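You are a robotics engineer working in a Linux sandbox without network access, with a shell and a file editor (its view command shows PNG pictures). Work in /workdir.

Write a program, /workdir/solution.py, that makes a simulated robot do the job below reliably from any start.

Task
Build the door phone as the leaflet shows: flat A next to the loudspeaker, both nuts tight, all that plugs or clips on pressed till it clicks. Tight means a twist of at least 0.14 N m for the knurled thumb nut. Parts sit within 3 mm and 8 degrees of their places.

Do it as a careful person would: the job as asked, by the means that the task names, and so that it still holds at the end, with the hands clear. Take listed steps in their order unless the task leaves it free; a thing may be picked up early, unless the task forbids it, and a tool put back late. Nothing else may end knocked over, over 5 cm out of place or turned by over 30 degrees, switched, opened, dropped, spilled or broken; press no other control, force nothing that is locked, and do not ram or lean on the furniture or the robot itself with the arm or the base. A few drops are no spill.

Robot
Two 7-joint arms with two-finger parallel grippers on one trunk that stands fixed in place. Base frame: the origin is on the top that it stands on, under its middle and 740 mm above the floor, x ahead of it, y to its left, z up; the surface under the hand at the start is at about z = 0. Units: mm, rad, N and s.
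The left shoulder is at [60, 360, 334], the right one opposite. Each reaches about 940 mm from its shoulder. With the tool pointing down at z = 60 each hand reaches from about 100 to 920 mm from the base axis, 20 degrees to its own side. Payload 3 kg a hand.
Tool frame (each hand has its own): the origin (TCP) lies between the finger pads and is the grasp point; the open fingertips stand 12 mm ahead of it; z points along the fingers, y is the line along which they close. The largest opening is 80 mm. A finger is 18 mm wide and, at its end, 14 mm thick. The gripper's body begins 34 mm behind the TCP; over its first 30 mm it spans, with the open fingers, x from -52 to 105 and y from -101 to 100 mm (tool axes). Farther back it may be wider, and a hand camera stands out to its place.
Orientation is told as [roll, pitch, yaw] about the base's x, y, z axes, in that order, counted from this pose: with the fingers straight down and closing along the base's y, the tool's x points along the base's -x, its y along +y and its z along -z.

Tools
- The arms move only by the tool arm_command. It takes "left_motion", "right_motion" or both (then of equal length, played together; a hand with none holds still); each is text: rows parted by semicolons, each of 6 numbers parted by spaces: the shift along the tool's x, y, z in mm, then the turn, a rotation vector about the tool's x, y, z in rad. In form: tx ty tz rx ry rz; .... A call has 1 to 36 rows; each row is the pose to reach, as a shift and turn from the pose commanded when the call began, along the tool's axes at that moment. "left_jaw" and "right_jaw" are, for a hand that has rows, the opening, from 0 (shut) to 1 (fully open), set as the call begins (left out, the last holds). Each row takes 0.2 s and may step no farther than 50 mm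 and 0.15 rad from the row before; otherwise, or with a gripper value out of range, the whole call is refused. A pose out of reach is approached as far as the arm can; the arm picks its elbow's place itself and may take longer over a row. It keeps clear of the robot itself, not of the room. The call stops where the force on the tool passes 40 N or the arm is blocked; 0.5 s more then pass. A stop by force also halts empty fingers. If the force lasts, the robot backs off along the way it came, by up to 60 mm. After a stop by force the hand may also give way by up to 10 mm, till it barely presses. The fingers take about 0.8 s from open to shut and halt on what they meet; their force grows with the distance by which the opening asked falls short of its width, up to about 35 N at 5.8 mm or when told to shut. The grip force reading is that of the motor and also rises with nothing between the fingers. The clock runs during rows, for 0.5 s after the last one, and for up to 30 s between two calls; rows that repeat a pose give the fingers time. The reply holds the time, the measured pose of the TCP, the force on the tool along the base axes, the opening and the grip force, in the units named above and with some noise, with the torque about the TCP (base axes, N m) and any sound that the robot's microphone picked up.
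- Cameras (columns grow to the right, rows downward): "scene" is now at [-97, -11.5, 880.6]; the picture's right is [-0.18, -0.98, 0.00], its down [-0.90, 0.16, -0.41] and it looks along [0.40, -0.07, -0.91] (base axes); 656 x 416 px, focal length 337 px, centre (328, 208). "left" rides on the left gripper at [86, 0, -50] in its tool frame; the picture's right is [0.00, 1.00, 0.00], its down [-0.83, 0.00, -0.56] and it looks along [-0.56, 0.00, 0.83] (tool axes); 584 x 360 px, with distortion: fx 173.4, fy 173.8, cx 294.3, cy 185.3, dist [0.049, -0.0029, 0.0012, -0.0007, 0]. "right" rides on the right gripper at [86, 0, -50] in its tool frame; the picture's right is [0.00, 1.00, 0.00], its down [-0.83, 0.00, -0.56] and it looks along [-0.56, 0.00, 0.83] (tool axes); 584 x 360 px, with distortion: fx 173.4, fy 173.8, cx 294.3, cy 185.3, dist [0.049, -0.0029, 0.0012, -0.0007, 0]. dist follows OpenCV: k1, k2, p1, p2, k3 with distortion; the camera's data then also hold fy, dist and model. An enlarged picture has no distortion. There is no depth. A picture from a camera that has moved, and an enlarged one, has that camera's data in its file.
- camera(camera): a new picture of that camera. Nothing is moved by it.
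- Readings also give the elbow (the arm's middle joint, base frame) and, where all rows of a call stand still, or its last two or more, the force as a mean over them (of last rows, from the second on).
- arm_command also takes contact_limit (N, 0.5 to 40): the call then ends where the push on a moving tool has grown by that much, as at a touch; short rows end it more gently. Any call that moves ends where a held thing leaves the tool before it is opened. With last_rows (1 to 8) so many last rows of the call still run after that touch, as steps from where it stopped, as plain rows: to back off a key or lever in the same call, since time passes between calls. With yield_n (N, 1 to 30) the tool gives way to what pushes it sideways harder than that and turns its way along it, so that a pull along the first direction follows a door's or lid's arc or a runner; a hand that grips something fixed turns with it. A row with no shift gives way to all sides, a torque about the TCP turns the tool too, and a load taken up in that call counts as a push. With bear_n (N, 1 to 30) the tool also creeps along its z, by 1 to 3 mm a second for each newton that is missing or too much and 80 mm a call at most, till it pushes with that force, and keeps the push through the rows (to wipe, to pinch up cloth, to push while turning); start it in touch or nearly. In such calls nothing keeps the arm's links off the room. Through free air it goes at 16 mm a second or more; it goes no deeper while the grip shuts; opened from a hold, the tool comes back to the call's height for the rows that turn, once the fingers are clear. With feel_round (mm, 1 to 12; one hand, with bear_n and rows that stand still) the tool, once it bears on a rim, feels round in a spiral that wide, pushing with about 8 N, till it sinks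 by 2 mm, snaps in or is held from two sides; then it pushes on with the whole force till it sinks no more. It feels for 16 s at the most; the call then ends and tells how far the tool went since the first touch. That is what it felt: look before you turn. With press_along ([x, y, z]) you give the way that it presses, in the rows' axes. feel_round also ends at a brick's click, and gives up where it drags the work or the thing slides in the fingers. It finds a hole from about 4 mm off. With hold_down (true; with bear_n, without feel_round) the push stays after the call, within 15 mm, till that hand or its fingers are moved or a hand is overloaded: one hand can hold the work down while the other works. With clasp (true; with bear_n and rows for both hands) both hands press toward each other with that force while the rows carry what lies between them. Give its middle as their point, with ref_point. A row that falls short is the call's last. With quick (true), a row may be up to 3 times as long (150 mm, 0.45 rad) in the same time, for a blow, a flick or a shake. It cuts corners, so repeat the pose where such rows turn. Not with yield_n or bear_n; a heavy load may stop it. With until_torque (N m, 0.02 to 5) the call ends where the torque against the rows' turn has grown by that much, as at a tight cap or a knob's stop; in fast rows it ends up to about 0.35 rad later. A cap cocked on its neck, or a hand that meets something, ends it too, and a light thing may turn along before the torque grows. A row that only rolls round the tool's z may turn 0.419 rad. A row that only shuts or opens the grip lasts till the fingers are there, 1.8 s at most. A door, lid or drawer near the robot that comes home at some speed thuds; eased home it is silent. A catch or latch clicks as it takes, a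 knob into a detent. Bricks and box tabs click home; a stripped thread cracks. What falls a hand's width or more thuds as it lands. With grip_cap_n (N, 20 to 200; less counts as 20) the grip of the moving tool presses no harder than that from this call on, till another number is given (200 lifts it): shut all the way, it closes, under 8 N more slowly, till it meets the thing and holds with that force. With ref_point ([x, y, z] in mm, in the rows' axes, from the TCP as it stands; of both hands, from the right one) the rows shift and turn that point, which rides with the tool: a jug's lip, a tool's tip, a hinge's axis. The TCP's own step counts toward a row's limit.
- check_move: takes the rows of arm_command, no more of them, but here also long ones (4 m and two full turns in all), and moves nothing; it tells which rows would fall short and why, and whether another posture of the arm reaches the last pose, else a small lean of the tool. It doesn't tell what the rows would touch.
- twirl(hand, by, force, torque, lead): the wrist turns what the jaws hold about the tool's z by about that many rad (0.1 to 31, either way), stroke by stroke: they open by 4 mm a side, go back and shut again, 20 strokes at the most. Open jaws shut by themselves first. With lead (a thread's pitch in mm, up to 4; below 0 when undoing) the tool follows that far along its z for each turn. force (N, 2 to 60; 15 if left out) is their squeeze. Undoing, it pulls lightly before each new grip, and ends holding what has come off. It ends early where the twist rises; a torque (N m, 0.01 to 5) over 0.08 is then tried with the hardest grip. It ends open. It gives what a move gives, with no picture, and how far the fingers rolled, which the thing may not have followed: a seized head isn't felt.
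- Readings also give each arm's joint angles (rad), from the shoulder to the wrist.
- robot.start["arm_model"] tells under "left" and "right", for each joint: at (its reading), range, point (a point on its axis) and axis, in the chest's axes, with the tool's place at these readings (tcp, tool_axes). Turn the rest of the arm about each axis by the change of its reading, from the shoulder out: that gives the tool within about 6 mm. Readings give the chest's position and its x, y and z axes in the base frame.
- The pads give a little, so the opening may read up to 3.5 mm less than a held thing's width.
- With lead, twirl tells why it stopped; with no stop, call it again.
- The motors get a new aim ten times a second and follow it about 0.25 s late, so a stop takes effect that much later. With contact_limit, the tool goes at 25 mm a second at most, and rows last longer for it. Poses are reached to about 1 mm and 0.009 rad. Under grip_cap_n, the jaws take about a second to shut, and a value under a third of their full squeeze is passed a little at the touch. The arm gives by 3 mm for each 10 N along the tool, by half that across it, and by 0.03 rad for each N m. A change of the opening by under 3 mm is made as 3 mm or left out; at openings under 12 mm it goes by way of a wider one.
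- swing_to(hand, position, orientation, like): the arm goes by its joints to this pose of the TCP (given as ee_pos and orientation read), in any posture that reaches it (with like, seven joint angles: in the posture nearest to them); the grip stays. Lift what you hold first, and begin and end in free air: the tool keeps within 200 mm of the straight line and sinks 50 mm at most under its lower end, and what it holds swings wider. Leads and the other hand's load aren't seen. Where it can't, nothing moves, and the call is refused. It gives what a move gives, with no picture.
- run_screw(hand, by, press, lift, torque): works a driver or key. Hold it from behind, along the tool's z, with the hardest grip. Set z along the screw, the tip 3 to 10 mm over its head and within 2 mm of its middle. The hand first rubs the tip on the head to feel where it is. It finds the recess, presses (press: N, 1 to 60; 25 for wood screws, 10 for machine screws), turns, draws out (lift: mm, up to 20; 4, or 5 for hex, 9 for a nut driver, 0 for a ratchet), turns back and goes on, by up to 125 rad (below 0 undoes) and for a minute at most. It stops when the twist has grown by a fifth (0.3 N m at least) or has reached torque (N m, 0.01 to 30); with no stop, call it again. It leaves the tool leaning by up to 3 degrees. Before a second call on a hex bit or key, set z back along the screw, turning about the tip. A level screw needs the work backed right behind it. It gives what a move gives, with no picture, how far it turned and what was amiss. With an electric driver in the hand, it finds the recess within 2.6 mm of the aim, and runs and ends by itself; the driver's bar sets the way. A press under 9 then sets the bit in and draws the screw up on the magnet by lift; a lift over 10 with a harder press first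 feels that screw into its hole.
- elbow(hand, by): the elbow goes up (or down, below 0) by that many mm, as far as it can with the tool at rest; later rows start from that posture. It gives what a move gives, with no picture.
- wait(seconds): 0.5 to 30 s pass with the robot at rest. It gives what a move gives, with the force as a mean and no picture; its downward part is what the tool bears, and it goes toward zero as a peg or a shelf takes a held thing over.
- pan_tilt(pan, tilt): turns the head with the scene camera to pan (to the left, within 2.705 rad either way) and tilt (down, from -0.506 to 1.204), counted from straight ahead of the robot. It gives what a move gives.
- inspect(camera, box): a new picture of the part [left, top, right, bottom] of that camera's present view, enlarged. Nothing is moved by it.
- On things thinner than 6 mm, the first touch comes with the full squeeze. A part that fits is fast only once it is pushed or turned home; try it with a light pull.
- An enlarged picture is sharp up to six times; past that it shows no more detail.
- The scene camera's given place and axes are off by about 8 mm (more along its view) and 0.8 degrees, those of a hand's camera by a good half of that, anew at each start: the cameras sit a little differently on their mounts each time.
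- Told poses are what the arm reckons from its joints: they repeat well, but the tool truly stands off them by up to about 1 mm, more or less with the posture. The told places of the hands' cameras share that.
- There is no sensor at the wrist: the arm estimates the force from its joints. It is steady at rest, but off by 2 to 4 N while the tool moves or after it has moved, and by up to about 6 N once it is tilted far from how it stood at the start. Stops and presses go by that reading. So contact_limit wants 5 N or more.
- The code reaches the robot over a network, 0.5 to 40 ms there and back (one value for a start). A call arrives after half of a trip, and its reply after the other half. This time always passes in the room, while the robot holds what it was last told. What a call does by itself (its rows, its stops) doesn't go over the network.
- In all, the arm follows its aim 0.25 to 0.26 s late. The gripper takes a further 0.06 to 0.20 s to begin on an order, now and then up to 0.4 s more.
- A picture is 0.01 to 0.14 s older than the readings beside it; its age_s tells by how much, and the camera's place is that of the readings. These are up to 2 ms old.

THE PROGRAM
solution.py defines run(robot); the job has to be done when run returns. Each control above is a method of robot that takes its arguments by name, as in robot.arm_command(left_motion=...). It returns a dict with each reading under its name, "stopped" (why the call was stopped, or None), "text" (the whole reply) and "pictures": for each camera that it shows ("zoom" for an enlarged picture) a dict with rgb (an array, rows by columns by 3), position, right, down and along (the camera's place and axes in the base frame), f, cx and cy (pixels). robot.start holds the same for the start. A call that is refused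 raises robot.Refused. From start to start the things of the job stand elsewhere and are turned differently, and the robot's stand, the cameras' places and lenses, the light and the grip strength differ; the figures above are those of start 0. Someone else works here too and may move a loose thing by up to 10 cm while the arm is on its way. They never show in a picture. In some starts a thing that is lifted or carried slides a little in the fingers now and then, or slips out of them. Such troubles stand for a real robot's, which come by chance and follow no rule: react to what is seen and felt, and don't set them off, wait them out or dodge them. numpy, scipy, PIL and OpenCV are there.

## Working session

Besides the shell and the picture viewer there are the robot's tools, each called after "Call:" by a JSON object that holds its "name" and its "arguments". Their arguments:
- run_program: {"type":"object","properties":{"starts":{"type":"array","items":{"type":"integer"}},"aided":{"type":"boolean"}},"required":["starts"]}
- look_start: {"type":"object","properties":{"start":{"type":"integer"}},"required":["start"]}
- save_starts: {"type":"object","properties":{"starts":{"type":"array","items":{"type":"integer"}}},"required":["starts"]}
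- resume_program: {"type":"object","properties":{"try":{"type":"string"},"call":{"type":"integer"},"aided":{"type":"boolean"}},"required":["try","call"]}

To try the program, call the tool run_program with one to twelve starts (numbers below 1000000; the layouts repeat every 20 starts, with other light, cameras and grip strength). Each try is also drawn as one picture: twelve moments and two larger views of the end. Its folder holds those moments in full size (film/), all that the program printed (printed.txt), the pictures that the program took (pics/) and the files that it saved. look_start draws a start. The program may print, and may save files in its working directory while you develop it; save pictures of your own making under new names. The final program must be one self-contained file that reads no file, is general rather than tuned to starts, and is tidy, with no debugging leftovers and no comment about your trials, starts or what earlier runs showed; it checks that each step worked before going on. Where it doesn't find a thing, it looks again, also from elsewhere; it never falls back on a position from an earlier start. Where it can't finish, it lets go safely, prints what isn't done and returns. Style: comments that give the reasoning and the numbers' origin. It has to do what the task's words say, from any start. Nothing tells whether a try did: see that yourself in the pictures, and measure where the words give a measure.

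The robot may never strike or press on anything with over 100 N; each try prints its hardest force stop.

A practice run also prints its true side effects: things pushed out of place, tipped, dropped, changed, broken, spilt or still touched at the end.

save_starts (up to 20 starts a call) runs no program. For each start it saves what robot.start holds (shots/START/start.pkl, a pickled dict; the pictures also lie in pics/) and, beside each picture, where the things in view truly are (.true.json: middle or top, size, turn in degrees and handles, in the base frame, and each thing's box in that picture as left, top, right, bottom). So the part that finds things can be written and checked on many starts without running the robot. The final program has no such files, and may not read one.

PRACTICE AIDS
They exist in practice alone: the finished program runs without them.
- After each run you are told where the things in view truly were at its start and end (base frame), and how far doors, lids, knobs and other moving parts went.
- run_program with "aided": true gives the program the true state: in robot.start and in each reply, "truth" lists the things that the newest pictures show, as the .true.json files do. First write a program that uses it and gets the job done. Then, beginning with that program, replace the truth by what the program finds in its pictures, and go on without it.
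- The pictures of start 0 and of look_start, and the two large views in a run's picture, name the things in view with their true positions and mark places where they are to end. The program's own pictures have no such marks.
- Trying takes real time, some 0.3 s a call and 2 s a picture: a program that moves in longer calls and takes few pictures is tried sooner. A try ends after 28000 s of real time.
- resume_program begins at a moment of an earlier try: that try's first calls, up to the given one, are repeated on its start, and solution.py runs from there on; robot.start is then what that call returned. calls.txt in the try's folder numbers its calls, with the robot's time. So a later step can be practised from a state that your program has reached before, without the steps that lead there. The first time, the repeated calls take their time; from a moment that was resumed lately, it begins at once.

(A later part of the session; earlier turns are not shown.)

```bash
cd /workdir; wc -l src/*.py; ls dev; ls runs | tail -20
```

```text
   199 src/a_geom.py
   358 src/b_fit.py
   130 src/c_shapes.py
   172 src/d_parts.py
   248 src/e_arm.py
   236 src/f_rig.py
   140 src/g_setup.py
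   166 src/h_find.py
   340 src/i_plan.py
   143 src/j_look.py
   311 src/k_handle.py
   124 src/l_job.py
  2567 total
__pycache__
base0.py
bench
bn.py
both.sh
build.py
cols.pkl
crops.py
d_cal.py
d_ch2.py
d_ch3.py
d_chassis.py
d_cover.py
d_fob.py
d_leaf.py
d_nests.py
d_parts.py
d_pl.py
d_sw.py
dims.py
e.sh
ed.py
found0.pkl
found1.pkl
found10.pkl
found12.pkl
found13.pkl
found16.pkl
found17.pkl
found2.pkl
found21.pkl
found23.pkl
found28.pkl
found3.pkl
found32.pkl
found37.pkl
found5.pkl
found8.pkl
kin.py
layouts.py
lib.py
log.py
mk.sh
mkbench.py
mont.py
mounts.pkl
ov.py
p.sh
plans.sh
prep.py
prep_old.py
probe.py
rec.py
rect.py
rows0.pkl
rows21.pkl
set0.pkl
set1.pkl
set10.pkl
set12.pkl
set13.pkl
set16.pkl
set17.pkl
set2.pkl
set21.pkl
set23.pkl
set28.pkl
set3.pkl
set32.pkl
set37.pkl
set5.pkl
set8.pkl
show_set.py
snap.sh
st_rows.py
sv.py
t1.py
t2.py
t3.py
t4.py
t5.py
t6.py
t7.py
t_b.py
t_cal.py
t_cal2.py
t_col.py
t_find.py
t_gap.py
t_hand.py
t_hold.py
t_hood.py
t_plan.py
t_probe.py
t_prof.py
t_r.py
t_route.py
t_scene.py
t_search.py
t_shove.py
t_why.py
tr.py
x1.py
x2.py
x3.py
x4.py
x_data.py
x_fall.py
x_hood.py
x_survey.py
x_sv.py
xb.py
034_start46
034_start49
034_start50
034_start51
034_start52
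034_start53
034_start56
034_start7
035_start44
035_start51
035_start52
035_start53
035_start54
035_start55
035_start56
035_start57
035_start58
035_start59
035_start66
035_start69
```

```bash
cd /workdir; cat src/h_find.py; cat src/b_fit.py
```

```text
# ---------------------------------------------------------------------------
# Finding the parts
# ---------------------------------------------------------------------------


def grounded(kind, axes):
    """The frame of a part with these axes that stands on z = 0 with its middle over the origin."""
    return pose(np.r_[-axes[:2] @ kind.shape.middle, -(kind.shape.corners @ axes[2]).min()], axes)


@functools.lru_cache(maxsize=None)
def attitudes(kind, leaning):
    """The ways in which a part can lie on a level top, or lean on something."""
    ups = np.array(kind.rests)
    if leaning and kind.symmetry == 0:
        ups = about(1, np.linspace(0, np.pi, 13)) @ EZ
    elif leaning:
        ups = spread_directions(130)
        ups = ups[(ups[:, 1] >= 0) | (kind.symmetry == 1)]
        # The cover is too broad to end up on edge.
        ups = ups[(ups[:, 2] > 0.93) | (kind is not COVER)]
    # Steps in yaw move the part's rim by about 5 mm.
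    turns = 24 if leaning and kind is not COVER else max(36, int(kind.shape.radius * 1.2))
    frames = []
    for up in ups:
        count = turns if abs(up[2]) < 0.99 else turns // kind.symmetry if kind.symmetry else 1
        frames += [grounded(kind, turn(EZ * 2 * np.pi * k / turns) @ shortest_turn(up, EZ)) for k in range(count)]
    return np.array(frames)


def turned_about(frame, point, vector):
    return pose(point + turn(vector) @ (frame[:3, 3] - point), turn(vector) @ frame[:3, :3])


def sharpened(shape, view, frame):
    """A coarse guess, improved by trying the attitudes and places round it."""
    for angle in (0.14, 0.07):
        vectors = np.array(list(itertools.product((0, -1, 1), repeat=3))) * min(angle, 3 / shape.radius)
        frames = [turned_about(frame, place(frame, shape.middle), vector) for vector in vectors]
        frame = best_placings(shape, view, frames, grid_shifts(2.1, 0.7), 1)[0][1]
    return frame


def judged(kind, frame, views, slack):
    """The part fitted to the pictures from that first guess, scored by its edges and its paints."""
    fit = fit_edges(kind.shape, frame, views, slack, (2.0, 1.2, 0.7))
    # A side that shows few edges fits almost anything, so few edges count for less.
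    doubt = 3 * kind.shape.radius
    edges = (fit.found * fit.length + 0.3 * doubt) / (fit.length + doubt)
    painted = stencil_scores(kind.shape, views[0], fit.frame[None], grid_shifts(1, 0.5), 0.65).max()
    return Part(kind, fit.frame, (edges + painted) / 2)


def lowered(kind, frame, view, level):
    """The frame slid along the line of sight, so that its picture stays the same, till it touches that level."""
    sight = place(frame, kind.shape.middle) - view.eye
    return shifted(frame, sight * (level - place(frame, kind.shape.corners)[:, 2].min()) / sight[2])


def rests_of(kind):
    """The part's ways of lying, each as (its rank, the direction that is up in it)."""
    rests = list(enumerate(kind.rests))
    return rests + [(number, -rest) for number, rest in rests if kind.symmetry == 2 and not rest[2]]


def nearest_rest(kind, frame):
    rests = rests_of(kind)
    if kind.symmetry == 0:
        rests = [(number, rest if rest[2] else unit(frame[2, :3] * [1, 1, 0])) for number, rest in rests]
    return max(rests, key=lambda rest: rest[1] @ frame[2, :3])


def settled(scene, kind, frame, views):
    """The part fitted freely, or, if that does about as well, as lying flat on the board or the table."""
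    free = judged(kind, frame, views, leeway(frame, np.eye(3), [4, 4, 3], [0.15] * 3))
    number, up = nearest_rest(kind, free.frame)
    tilt, options = angle_between(up, free.frame[2, :3]), [free]
    # A free fit always gains a little by chance, and most parts lie in their usual way.
    free.score -= 0.04 if tilt > 0.13 else 0.08
    if tilt < 0.35 and not scene.over_phone(free.middle):
        flat = turned_about(free.frame, free.middle, turn_vector(shortest_turn(free.frame[:3, :3] @ up, EZ)))
        for level in (0, BOARD_TOP):
            start = lowered(kind, flat, views[0], level)
            # On the board its middle has to be over it; on the table no part of it may be in the board.
            if (scene.level(place(start, kind.shape.middle), 3) if level
                    else not scene.level(place(start, kind.shape.corners), -5).any()):
                options.append(judged(kind, start, views, leeway(start, np.eye(3), [3, 3, 0.4], [0.001, 0.001, 0.1])))
    part = max(options, key=lambda option: option.score)
    part.score -= 0.04 * (number > 0)
    return part


def showing(views, point, margin):
    """The views that show the point with so many mm to spare, the nearest first."""
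    return sorted((view for view in views if view.inside(view.project(point), margin * view.scale(point))),
                  key=lambda view: np.linalg.norm(view.eye - point))


def paint_area(view, paint, point, radius):
    """Square millimetres of that paint near the point that nothing known explains."""
    maps, shrink = view.cues(point, 0.65)
    scale = view.scale(point) * shrink
    (left, top), reach = (view.project(point) * shrink).astype(int) + MARGIN, int(radius * scale)
    patch = maps[PAINT_MAP[paint], max(top - reach, 0):top + reach, max(left - reach, 0):left + reach]
    return cv2.erode(np.uint8(patch > 150), np.ones((3, 3))).sum() / scale ** 2


def sightings_of(scene, kind, views, spots, pitch, leaning):
    """The likeliest places of that kind of part round these spots, each fitted."""
    radius, guesses = kind.shape.radius, []
    step = 2.5 if leaning or radius > 40 else 1.5
    for spot in spots:
        middle = spot + 12 * EZ
        for view in showing(views, middle, -pitch / 2)[:1]:
            if paint_area(view, kind.paint, middle, pitch / 2 + (0 if leaning else 0.6 * radius)) > 8:
                frames = attitudes(kind, leaning) + pose(spot) - np.eye(4)
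                shifts = grid_shifts(pitch / 2 + 1, step)
                guesses += [(*guess, view) for guess in best_placings(kind.shape, view, frames, shifts, 6, step / 2.3)]
    parts, tried = [], []
    for score, frame, view in sorted(guesses, key=lambda guess: -guess[0]):
        middle = place(frame, kind.shape.middle)
        rivals = [up for other, up in tried if np.linalg.norm(middle - other) < 12]
        # Each place gets a few fits, in attitudes that differ.
        if (score > 0.28 and len(rivals) < 4 and all(up @ frame[:3, 2] < 0.97 for up in rivals)
                and len(tried) < 4 * (len(kind.seats) + 1)):
            tried.append((middle, frame[:3, 2]))
            parts.append(settled(scene, kind, sharpened(kind.shape, view, frame) if leaning else frame, [view]))
    return parts


def overlap(one, other):
    """Do two parts claim the same space?"""
    def inside(part, host):
        points = as_balls(place(part.frame, part.kind.shape.points[::5]))
        return (Blocks(placed_blocks(host.frame, host.kind.blocks)).gaps(points) < 1).mean()
    return max(inside(one, other), inside(other, one)) > 0.15


def search(scene, views, wanted, centre, reach, known=(), anywhere=False):
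    """Look for parts of the wanted kinds, within reach (x, y) of a place, apart from the known ones."""
    pitch = 36
    spots = centre + grid_shifts(max(reach), pitch)
    spots = [scene.ground(spot) for spot in spots if (np.abs(spot - centre)[:2] <= reach).all()]
    fixed = [(LEAFLET, scene.leaflet)] + [(kind.shape, scene.seat_frame(seat)) for kind, seat in scene.seated]
    found = []
    # The most telling parts come first, so that what they cover can't mislead the search for the rest.
    for kind in (*PLATES, FOB, SPEAKER, CAMERA, COVER, BEZEL, HOOD, NUT, PUSH):
        count, sightings = wanted.count(kind), []
        # A poor match of a part lying flat may be a good one of that part leaning.
        for leaning, least in ((False, 0.6), (True, 0.42)):
            if not count:
                break
            # Nests and sockets could pass for the dark parts; the vivid ones may stand in them.
            fixture = [(FIXTURE, scene.chassis)] if kind.paint in ("dark", "steel") and not anywhere else []
            for view in views:
                view.explain(fixed + fixture + view.screens + [(p.kind.shape, p.frame) for p in [*known, *found]])
            sightings += sightings_of(scene, kind, views, spots, pitch, leaning)
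            for part in sorted(sightings, key=lambda part: -part.score):
                if count and part.score > least and not any(overlap(part, other) for other in [*known, *found]):
                    found.append(part)
                    count -= 1
    for view in views:
        view.forget_cues()
    return found


# ---------------------------------------------------------------------------
# Pictures, and fitting a shape's edges to them
# ---------------------------------------------------------------------------


# Each paint's RGB at a middling exposure, and how dim or bright it gets in shade or glare.
PAINTS = {"dark": ((46, 51, 54), 0, 85), "grey": ((86, 84, 86), 55, 140), "steel": ((150, 150, 154), 55, 255),
          "white": ((205, 205, 208), 110, 255), "cream": ((165, 158, 138), 80, 240), "glass": ((46, 57, 92), 30, 130),
          "red": ((181, 68, 64), 35, 210), "yellow": ((206, 170, 50), 45, 210), "teal": ((61, 155, 167), 40, 200),
          "blue": ((72, 94, 160), 35, 180), "green": ((50, 82, 63), 25, 140)}
BOARD_GREEN = 69, 93, 86
UNKNOWN = "unknown"  # the paint of holes and mirroring faces, which show whatever is there
EDGE_WAYS = 8
PAINT_MAP = {name: EDGE_WAYS + 1 + number for number, name in enumerate(PAINTS)}  # the maps of edges come first
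MARGIN = 100  # blank pixels round the maps, for stencils that reach beyond the picture


def chroma(rgb):
    """Colour ratios that stay the same in light and shade."""
    levels = np.log(np.asarray(rgb, np.float32) + 15)
    return levels[..., 0] - levels[..., 1], levels[..., 2] - levels[..., 1]


def likeness(rgb, paint):
    """From 0 to 1: how well each pixel passes for that paint."""
    typical, dimmest, brightest = PAINTS[paint]
    (a, b), (want_a, want_b) = chroma(rgb), chroma(typical)
    size = np.hypot(want_a, want_b)
    # Glare and deep shade wash a colour out, to about half of its strength.
    strength = np.clip((a * want_a + b * want_b) / max(size ** 2, 1e-4), 0.55, 1.35)
    miss = ((a - strength * want_a) ** 2 + (b - strength * want_b) ** 2) / (0.1 + 0.08 * size) ** 2
    level = rgb.mean(-1)
    return np.exp(-0.5 * (miss + ((level - np.clip(level, dimmest, brightest)) / 12) ** 2))


def off_board(rgb):
    """From 0 to 1: how far each pixel's colour is from the board's, which keeps to within 0.05 in light and shade."""
    (a, b), (want_a, want_b) = chroma(rgb), chroma(BOARD_GREEN)
    return 1 - np.exp(-0.5 * ((a - want_a) ** 2 + (b - want_b) ** 2) / 0.06 ** 2)


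def faint(one, other):
    """Is an edge between these paints ("" for the surroundings) likely to be faint?"""
    return (one == other) | (np.isin(one, ("", UNKNOWN)) & np.isin(other, ("", UNKNOWN)))


def edge_maps(rgb):
    """From 0 to 1, for each of eight directions and last for any: is there a step across it near this pixel?"""
    levels = cv2.GaussianBlur(np.log(rgb + 30), (0, 0), 0.8)
    dx, dy = (cv2.Sobel(levels, -1, *order, scale=1 / 8) for order in ((1, 0), (0, 1)))
    xx, xy, yy = (dx * dx).sum(2), (dx * dy).sum(2), (dy * dy).sum(2)
    # Grain and soft shadows stay under 0.03 a pixel; a part's outline has 0.12 and more.
    strength = np.clip((np.sqrt(xx + yy) - 0.03) / 0.1, 0, 1)
    for angle in np.arange(EDGE_WAYS) * 2 * np.pi / EDGE_WAYS:
        aligned = ((xx - yy) * np.cos(angle) + 2 * xy * np.sin(angle)) / (xx + yy + 1e-9)
        yield cv2.blur((strength * np.clip(aligned, 0, 1) ** 2).astype(np.float32), (3, 3))
    yield cv2.dilate(strength.astype(np.float32), np.ones((3, 3)))


class View:
    """A picture with its camera's frame (x right, y down, z along the view)."""

    def __init__(self, picture, frame):
        self.rgb = np.ascontiguousarray(picture["rgb"]).astype(np.float32)
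        self.frame = frame
        self.focal = np.array([picture["f"], picture.get("fy", picture["f"])])
        # The told centre counts from the picture's edge, arrays from the first pixel's middle.
        self.centre = np.array([picture["cx"], picture["cy"]]) - 0.5
        self.bend = picture.get("dist", (0, 0))[:2]
        self.size = np.array(self.rgb.shape[1::-1])
        self.screens = []  # (shape, frame) of things that may stand in the way
        self.forget_cues()
        self.explain([])

    @property
    def eye(self):
        return self.frame[:3, 3]

    def project(self, points):
        local = (points - self.eye) @ self.frame[:3, :3]
        flat = local[..., :2] / np.maximum(local[..., 2:], 1.0)
        spread = np.minimum((flat ** 2).sum(-1, keepdims=True), 8.0)
        return self.centre + self.focal * flat * (1 + spread * (self.bend[0] + spread * self.bend[1]))

    def inside(self, pixels, margin=0):
        return ((pixels >= margin) & (pixels <= self.size - 1 - margin)).all(-1)

    def scale(self, point):
        """Pixels a millimetre at that point."""
        return self.focal[0] / max((point - self.eye) @ self.frame[:3, 2], 1.0)

    def sample(self, pixels):
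        pixels = pixels.astype(np.float32)
        return cv2.remap(self.rgb, pixels[..., 0], pixels[..., 1], cv2.INTER_LINEAR,
                         borderMode=cv2.BORDER_REPLICATE)

    def cues(self, point, cell):
        """Maps of edges and paints (0 to 255), with pixels of about cell mm at that point; and their scale."""
        shrink = 1 / max(1, round(self.scale(point) * cell))
        if shrink not in self.all_cues:
            rgb = cv2.resize(self.rgb, None, fx=shrink, fy=shrink, interpolation=cv2.INTER_AREA)
            smooth = cv2.GaussianBlur(rgb, (0, 0), 0.7)
            foreign = off_board(smooth)
            maps = itertools.chain(edge_maps(rgb), (foreign * likeness(smooth, paint) for paint in PAINTS))
            self.all_cues[shrink] = np.array([np.uint8(255 * one) for one in maps])
        if shrink not in self.open_cues:
            maps = self.all_cues[shrink]
            maps = maps * cv2.resize(self.unexplained, maps.shape[:0:-1], interpolation=cv2.INTER_NEAREST)
            self.open_cues[shrink] = np.pad(maps, ((0, 0), (MARGIN, MARGIN), (MARGIN, MARGIN)))
        return self.open_cues[shrink], shrink

    def forget_cues(self):
        self.all_cues, self.open_cues = {}, {}

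    def explain(self, things):
        """Blank out these (shape, frame) and no others, so that a search doesn't take them for something else."""
        covered = np.zeros(self.rgb.shape[:2], np.uint8)
        for shape, frame in things:
            triangles = place(frame, shape.triangles)
            ahead = ((triangles - self.eye) @ self.frame[:3, 2] > 10).all(1)
            for corners in np.round(self.project(triangles[ahead])).astype(np.int32):
                cv2.fillConvexPoly(covered, corners, 1)
        self.unexplained = 1 - cv2.dilate(covered, np.ones((5, 5)))
        self.open_cues = {}

    def clear(self, points):
        """Which of these points no screen hides."""
        shown = np.ones(len(points), bool)
        for shape, frame in self.screens:
            back = inverse(frame)
            shown &= ~shape.hides(place(back, self.eye), place(back, points))
        return shown


def mosaic(views, centre, reach, scale=1.7):
    """Pictures from one standpoint, joined into one that looks straight down on centre +- reach (x, y)."""
    eye, size = views[0].eye, np.round(2 * scale * np.array(reach)).astype(int)
    corner = centre[:2] + np.array(reach) * [-1, 1]
    column, row = np.meshgrid(*(np.arange(count) + 0.5 for count in size))
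    ground = np.stack([corner[0] + column / scale, corner[1] - row / scale, 0 * row], -1)
    total, weights = 0, 0
    for view in views:
        pixels = view.project(ground)
        # Each picture fades out toward its border, so that no seam shows; sharper ones count more.
        room = np.minimum(pixels, view.size - 1 - pixels).min(-1, keepdims=True)
        weight = np.exp(np.clip(room, -150, 25) / 4) * view.focal[0] ** 6
        total, weights = total + weight * view.sample(pixels), weights + weight
    cx, cy = scale * (eye[:2] - corner) * [1, -1]
    joined = View({"rgb": total / weights, "f": scale * eye[2], "cx": cx, "cy": cy}, pose(eye, np.diag([1.0, -1, -1])))
    joined.screens = views[0].screens
    return joined


class EdgeMatch:
    """For each visible edge point of a shape, the steps in the picture across that edge."""

    CHOICES = 3

    def __init__(self, shape, frame, view, reach):
        self.view = view
        eye = place(inverse(frame), view.eye)
        index = shape.visible_edges(eye, view.inside(view.project(place(frame, shape.points)), 3))
        self.index = index = index[view.clear(place(frame, shape.points[index]))]
        if not len(index):
            return
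        self.points = shape.apparent(index, eye)
        world = place(frame, self.points)
        self.scale = view.scale(world.mean(0))
        self.pixels = view.project(world)
        along = view.project(place(frame, self.points + shape.tangents[index])) - self.pixels
        self.weights = shape.weights[index] * np.minimum(np.linalg.norm(along, axis=1) / self.scale, 1)
        along = unit(along)
        self.across = along[:, ::-1] * [1, -1]

        # Between two paints the step has a known direction; within one paint it is only shading.
        aside = unit(np.cross(shape.tangents[index], self.points - eye)) * 0.25
        sides = [shape.colours_seen(eye, shape.points[index] + way * aside) for way in (-1, 1)]
        paints = [np.array([PAINTS[colour][0] if colour not in ("", "steel", UNKNOWN) else (np.nan,) * 3
                            for colour in side]) for side in sides]
        expected = unit(np.nan_to_num((paints[1] - paints[0]) / (paints[1] + paints[0] + 60)))
        self.weights = self.weights * np.where(faint(*sides), 0.3, 1)

        span = int(reach * self.scale) + 3
        offsets = np.arange(-span, span + 1)
        line = self.pixels[:, None] + offsets[:, None] * self.across[:, None]
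        # Averaging along the edge takes out the grain.
        gap = np.clip(self.scale / 4, 0.7, 2.0)
        profile = sum(view.sample(line + k * gap * along[:, None]) for k in (-2, -1, 0, 1, 2)) / 5
        change = profile[:, 2:] - profile[:, :-2]
        slope = np.linalg.norm(change, axis=2)
        slope *= np.einsum("nkc,nc->nk", change, expected) >= 0
        before, here, after = slope[:, :-2], slope[:, 1:-1], slope[:, 2:]
        # Steps count against the local brightness, as dark parts have faint edges.
        peaks = ((here >= before) & (here > after)) * here / (profile[:, 2:-2].mean(2) + 30)
        best = np.argsort(-peaks, axis=1)[:, :self.CHOICES]
        before, here, after, peaks = (np.take_along_axis(x, best, 1) for x in (before, here, after, peaks))
        fine = 0.5 * (before - after) / np.minimum(before - 2 * here + after, -1e-9)
        self.offsets = offsets[2:-2][best] + np.clip(fine, -0.5, 0.5)
        # Grain gives steps up to about 0.05; from 0.25 on an edge is beyond doubt.
        self.strengths = np.clip((peaks - 0.05) / 0.2, 0, 1)

    def moved(self, world):
        """How far, in mm across the edge, the points have moved in the picture."""
        return ((self.view.project(world) - self.pixels) * self.across).sum(-1) / self.scale

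    def misses(self, world, tolerance):
        """Distance in mm from each point to its likeliest step, and the trust in that."""
        tolerance = max(tolerance, 0.7 / self.scale)
        miss = self.offsets / self.scale - self.moved(world)[:, None]
        trust = self.strengths / (1 + (miss / tolerance) ** 2) ** 2
        rows, best = np.arange(len(miss)), trust.argmax(1)
        return miss[rows, best], trust[rows, best] * self.weights


@dataclass
class Fit:
    """A fitted frame, the share of the visible edges that was found, their length, and what they tell."""

    frame: np.ndarray
    found: float
    length: float
    information: np.ndarray


def fit_edges(shape, frame, views, slack, reaches=(2.5, 1.2, 0.7)):
    """Move the frame till the shape's edges lie on the pictures' edges.

    slack is a 6 x 6 information matrix that holds the frame near its first value.
    """
    first = frame
    probes = np.diag([0.05] * 3 + [0.002] * 3)
    for reach in reaches:
        matches = [EdgeMatch(shape, frame, view, reach) for view in views]
        matches = [match for match in matches if len(match.index) > 5]
        if not matches:
            return Fit(first, 0.0, 0.0, np.zeros((6, 6)))
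        slopes = [np.stack([m.moved(place(nudged(frame, probe), m.points)) / probe.sum()
                            for probe in probes], 1) for m in matches]
        for tolerance in reach * np.array([0.8, 0.6, 0.45, 0.35]):
            gained, pull = np.zeros((6, 6)), slack @ step_between(frame, first)
            for match, slope in zip(matches, slopes):
                miss, trust = match.misses(place(frame, match.points), tolerance)
                # Neighbouring points err alike, so each counts as good to 0.3 mm or 2 px only.
                weighted = slope.T * trust / max(0.3, 2 / match.scale) ** 2
                gained += weighted @ slope
                pull += weighted @ miss
            frame = nudged(frame, np.linalg.solve(gained + slack, pull))
    found = sum(m.misses(place(frame, m.points), max(0.6, 1.6 / m.scale))[1].sum() for m in matches)
    weight = sum(m.weights.sum() for m in matches)
    return Fit(frame, found / weight, weight * shape.spacing / len(matches), gained)


def leeway(frame, axes, shifts, turns):
    """Information matrix for expected errors (mm, rad) along the given axes."""
    local = np.kron(np.eye(2), frame[:3, :3].T @ axes)
    return local @ np.diag(1 / np.r_[shifts, turns] ** 2) @ local.T


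# ---------------------------------------------------------------------------
# Searching a picture for a shape
# ---------------------------------------------------------------------------


def spread_directions(count):
    height = 1 - (2 * np.arange(count) + 1) / count
    angle = np.arange(count) * np.pi * (3 - np.sqrt(5))
    return np.c_[np.sqrt(1 - height ** 2) * np.cos(angle), np.sqrt(1 - height ** 2) * np.sin(angle), height]


SIGHT_LINES = spread_directions(400)  # 10 degrees apart
EDGE_MARKS, FACE_MARKS, RIM_MARKS = 64, 48, 24


def picked(weights, count):
    """So many indices, spread evenly over the weights."""
    total = np.cumsum(weights)
    return np.searchsorted(total, (np.arange(count) + 0.5) / count * total[-1])


@functools.lru_cache(maxsize=None)
def stencil(shape, sight_line):
    """What to expect of a shape from that side.

    Returns marks on its edges, on its faces, just outside its outline and farther out; the edges' tangents;
    and for the other marks the map to read: the paint that a face has and its surroundings lack, or any edge.
    """
    toward = SIGHT_LINES[sight_line]
    eye = shape.middle + toward * max(300, 3 * shape.radius)
    index = shape.visible_edges(eye)
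    points, tangents = shape.points[index], shape.tangents[index]
    aside = np.cross(tangents, unit(eye - points))
    length, aside = shape.weights[index] * np.linalg.norm(aside, axis=1), unit(aside)
    left, right = (shape.colours_seen(eye, points + way * 0.25 * aside) for way in (-1, 1))
    edges = picked(length * np.where(faint(left, right), 0.2, 1), EDGE_MARKS)
    rim = picked(length * (left != right) * np.where((left == "") | (right == ""), 1, 0.01), RIM_MARKS)
    outside = [points[rim] + aside[rim] * np.where(left[rim] == "", -gap, gap)[:, None] for gap in (2.5, 6)]

    axes = frame_along(toward, EY)
    flat = (shape.corners - shape.middle) @ axes
    grid = np.stack(np.meshgrid(*np.linspace(flat.min(0), flat.max(0), 36).T[:2], 0), -1).reshape(-1, 3)
    rays = shape.middle + grid @ axes.T - eye
    share, face = shape.hits(eye, eye + rays)
    hit = np.isfinite(share) & (shape.colours[face] != UNKNOWN)
    surface, paints = eye + rays[hit] * share[hit, None], shape.colours[face[hit]]
    # A small patch of its own paint tells more than its area would suggest.
    _, group, area = np.unique(paints, return_inverse=True, return_counts=True)
    order = np.argsort(group, kind="stable")
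    faces = order[picked(area[group[order]] ** -0.5, FACE_MARKS)]
    paints = np.r_[paints[faces], np.where(left == "", right, left)[rim]]
    return (np.vstack([shape.apparent(index[edges], eye), surface[faces], *outside]), tangents[edges],
            np.array([PAINT_MAP.get(paint, PAINT_MAP["steel"]) for paint in paints] + [EDGE_WAYS] * RIM_MARKS))


def stencil_scores(shape, view, frames, shifts, cell, alone=0.0):
    """How well the picture bears out each frame (rows) after each shift (columns), up to about 1.

    alone is the weight of plain surroundings: a chance match lies among more edges than it accounts for.
    """
    axes, origins = frames[:, :3, :3], frames[:, None, :3, 3]
    middle = (axes @ shape.middle).mean(0) + origins.mean((0, 1))
    lines = ((view.eye - middle) @ axes @ SIGHT_LINES.T).argmax(1)
    marks, tangents, paints = (np.array(x) for x in zip(*(stencil(shape, line) for line in lines)))
    marks = marks @ np.swapaxes(axes, 1, 2) + origins
    pixels = view.project(marks)
    along = view.project(marks[:, :EDGE_MARKS] + tangents @ np.swapaxes(axes, 1, 2)) - pixels[:, :EDGE_MARKS]
    ways = np.round(np.arctan2(-along[..., 0], along[..., 1]) / np.pi * EDGE_WAYS).astype(int) % EDGE_WAYS

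    maps, shrink = view.cues(middle, cell)
    _, height, width = maps.shape
    cells = np.round((pixels + 0.5) * shrink - 0.5).astype(int) + MARGIN
    cells = np.clip(cells, MARGIN // 2, np.array([width, height]) - 1 - MARGIN // 2)
    steps = np.round((view.project(middle + shifts) - view.project(middle)) * shrink).astype(int)
    steps = np.clip(steps, -MARGIN // 2, MARGIN // 2) @ [1, width]
    places = (np.c_[ways, paints] * height * width + cells @ [1, width]).T
    scores = np.full((len(frames), len(shifts)), alone / 4, np.float32)
    groups = np.split(places, np.cumsum([EDGE_MARKS, FACE_MARKS, RIM_MARKS]))
    for group, weight in zip(groups, (0.5, 0.5, -0.25, -alone)):
        total = np.zeros(scores.shape, np.uint16)
        for column in group if weight else ():
            total += maps.ravel().take(column[:, None] + steps)
        scores += total * np.float32(weight / 255 / len(group))
    return scores


def grid_shifts(reach, step, axes=np.eye(3)):
    """A square of shifts in the plane of the first two axes."""
    ticks = np.arange(-(reach // step), reach // step + 1) * step
    return np.array(list(itertools.product(ticks, ticks, [0]))) @ axes.T


def best_placings(shape, view, frames, shifts, count, cell=0.65, alone=0.0):
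    """The likeliest few of these frames, each with its best shift, as (score, frame)."""
    frames = np.array(frames)
    scores = stencil_scores(shape, view, frames, shifts, cell, alone)
    order = np.argsort(-scores.max(1))[:count]
    return [(scores[k].max(), shifted(frames[k], shifts[scores[k].argmax()])) for k in order]
```

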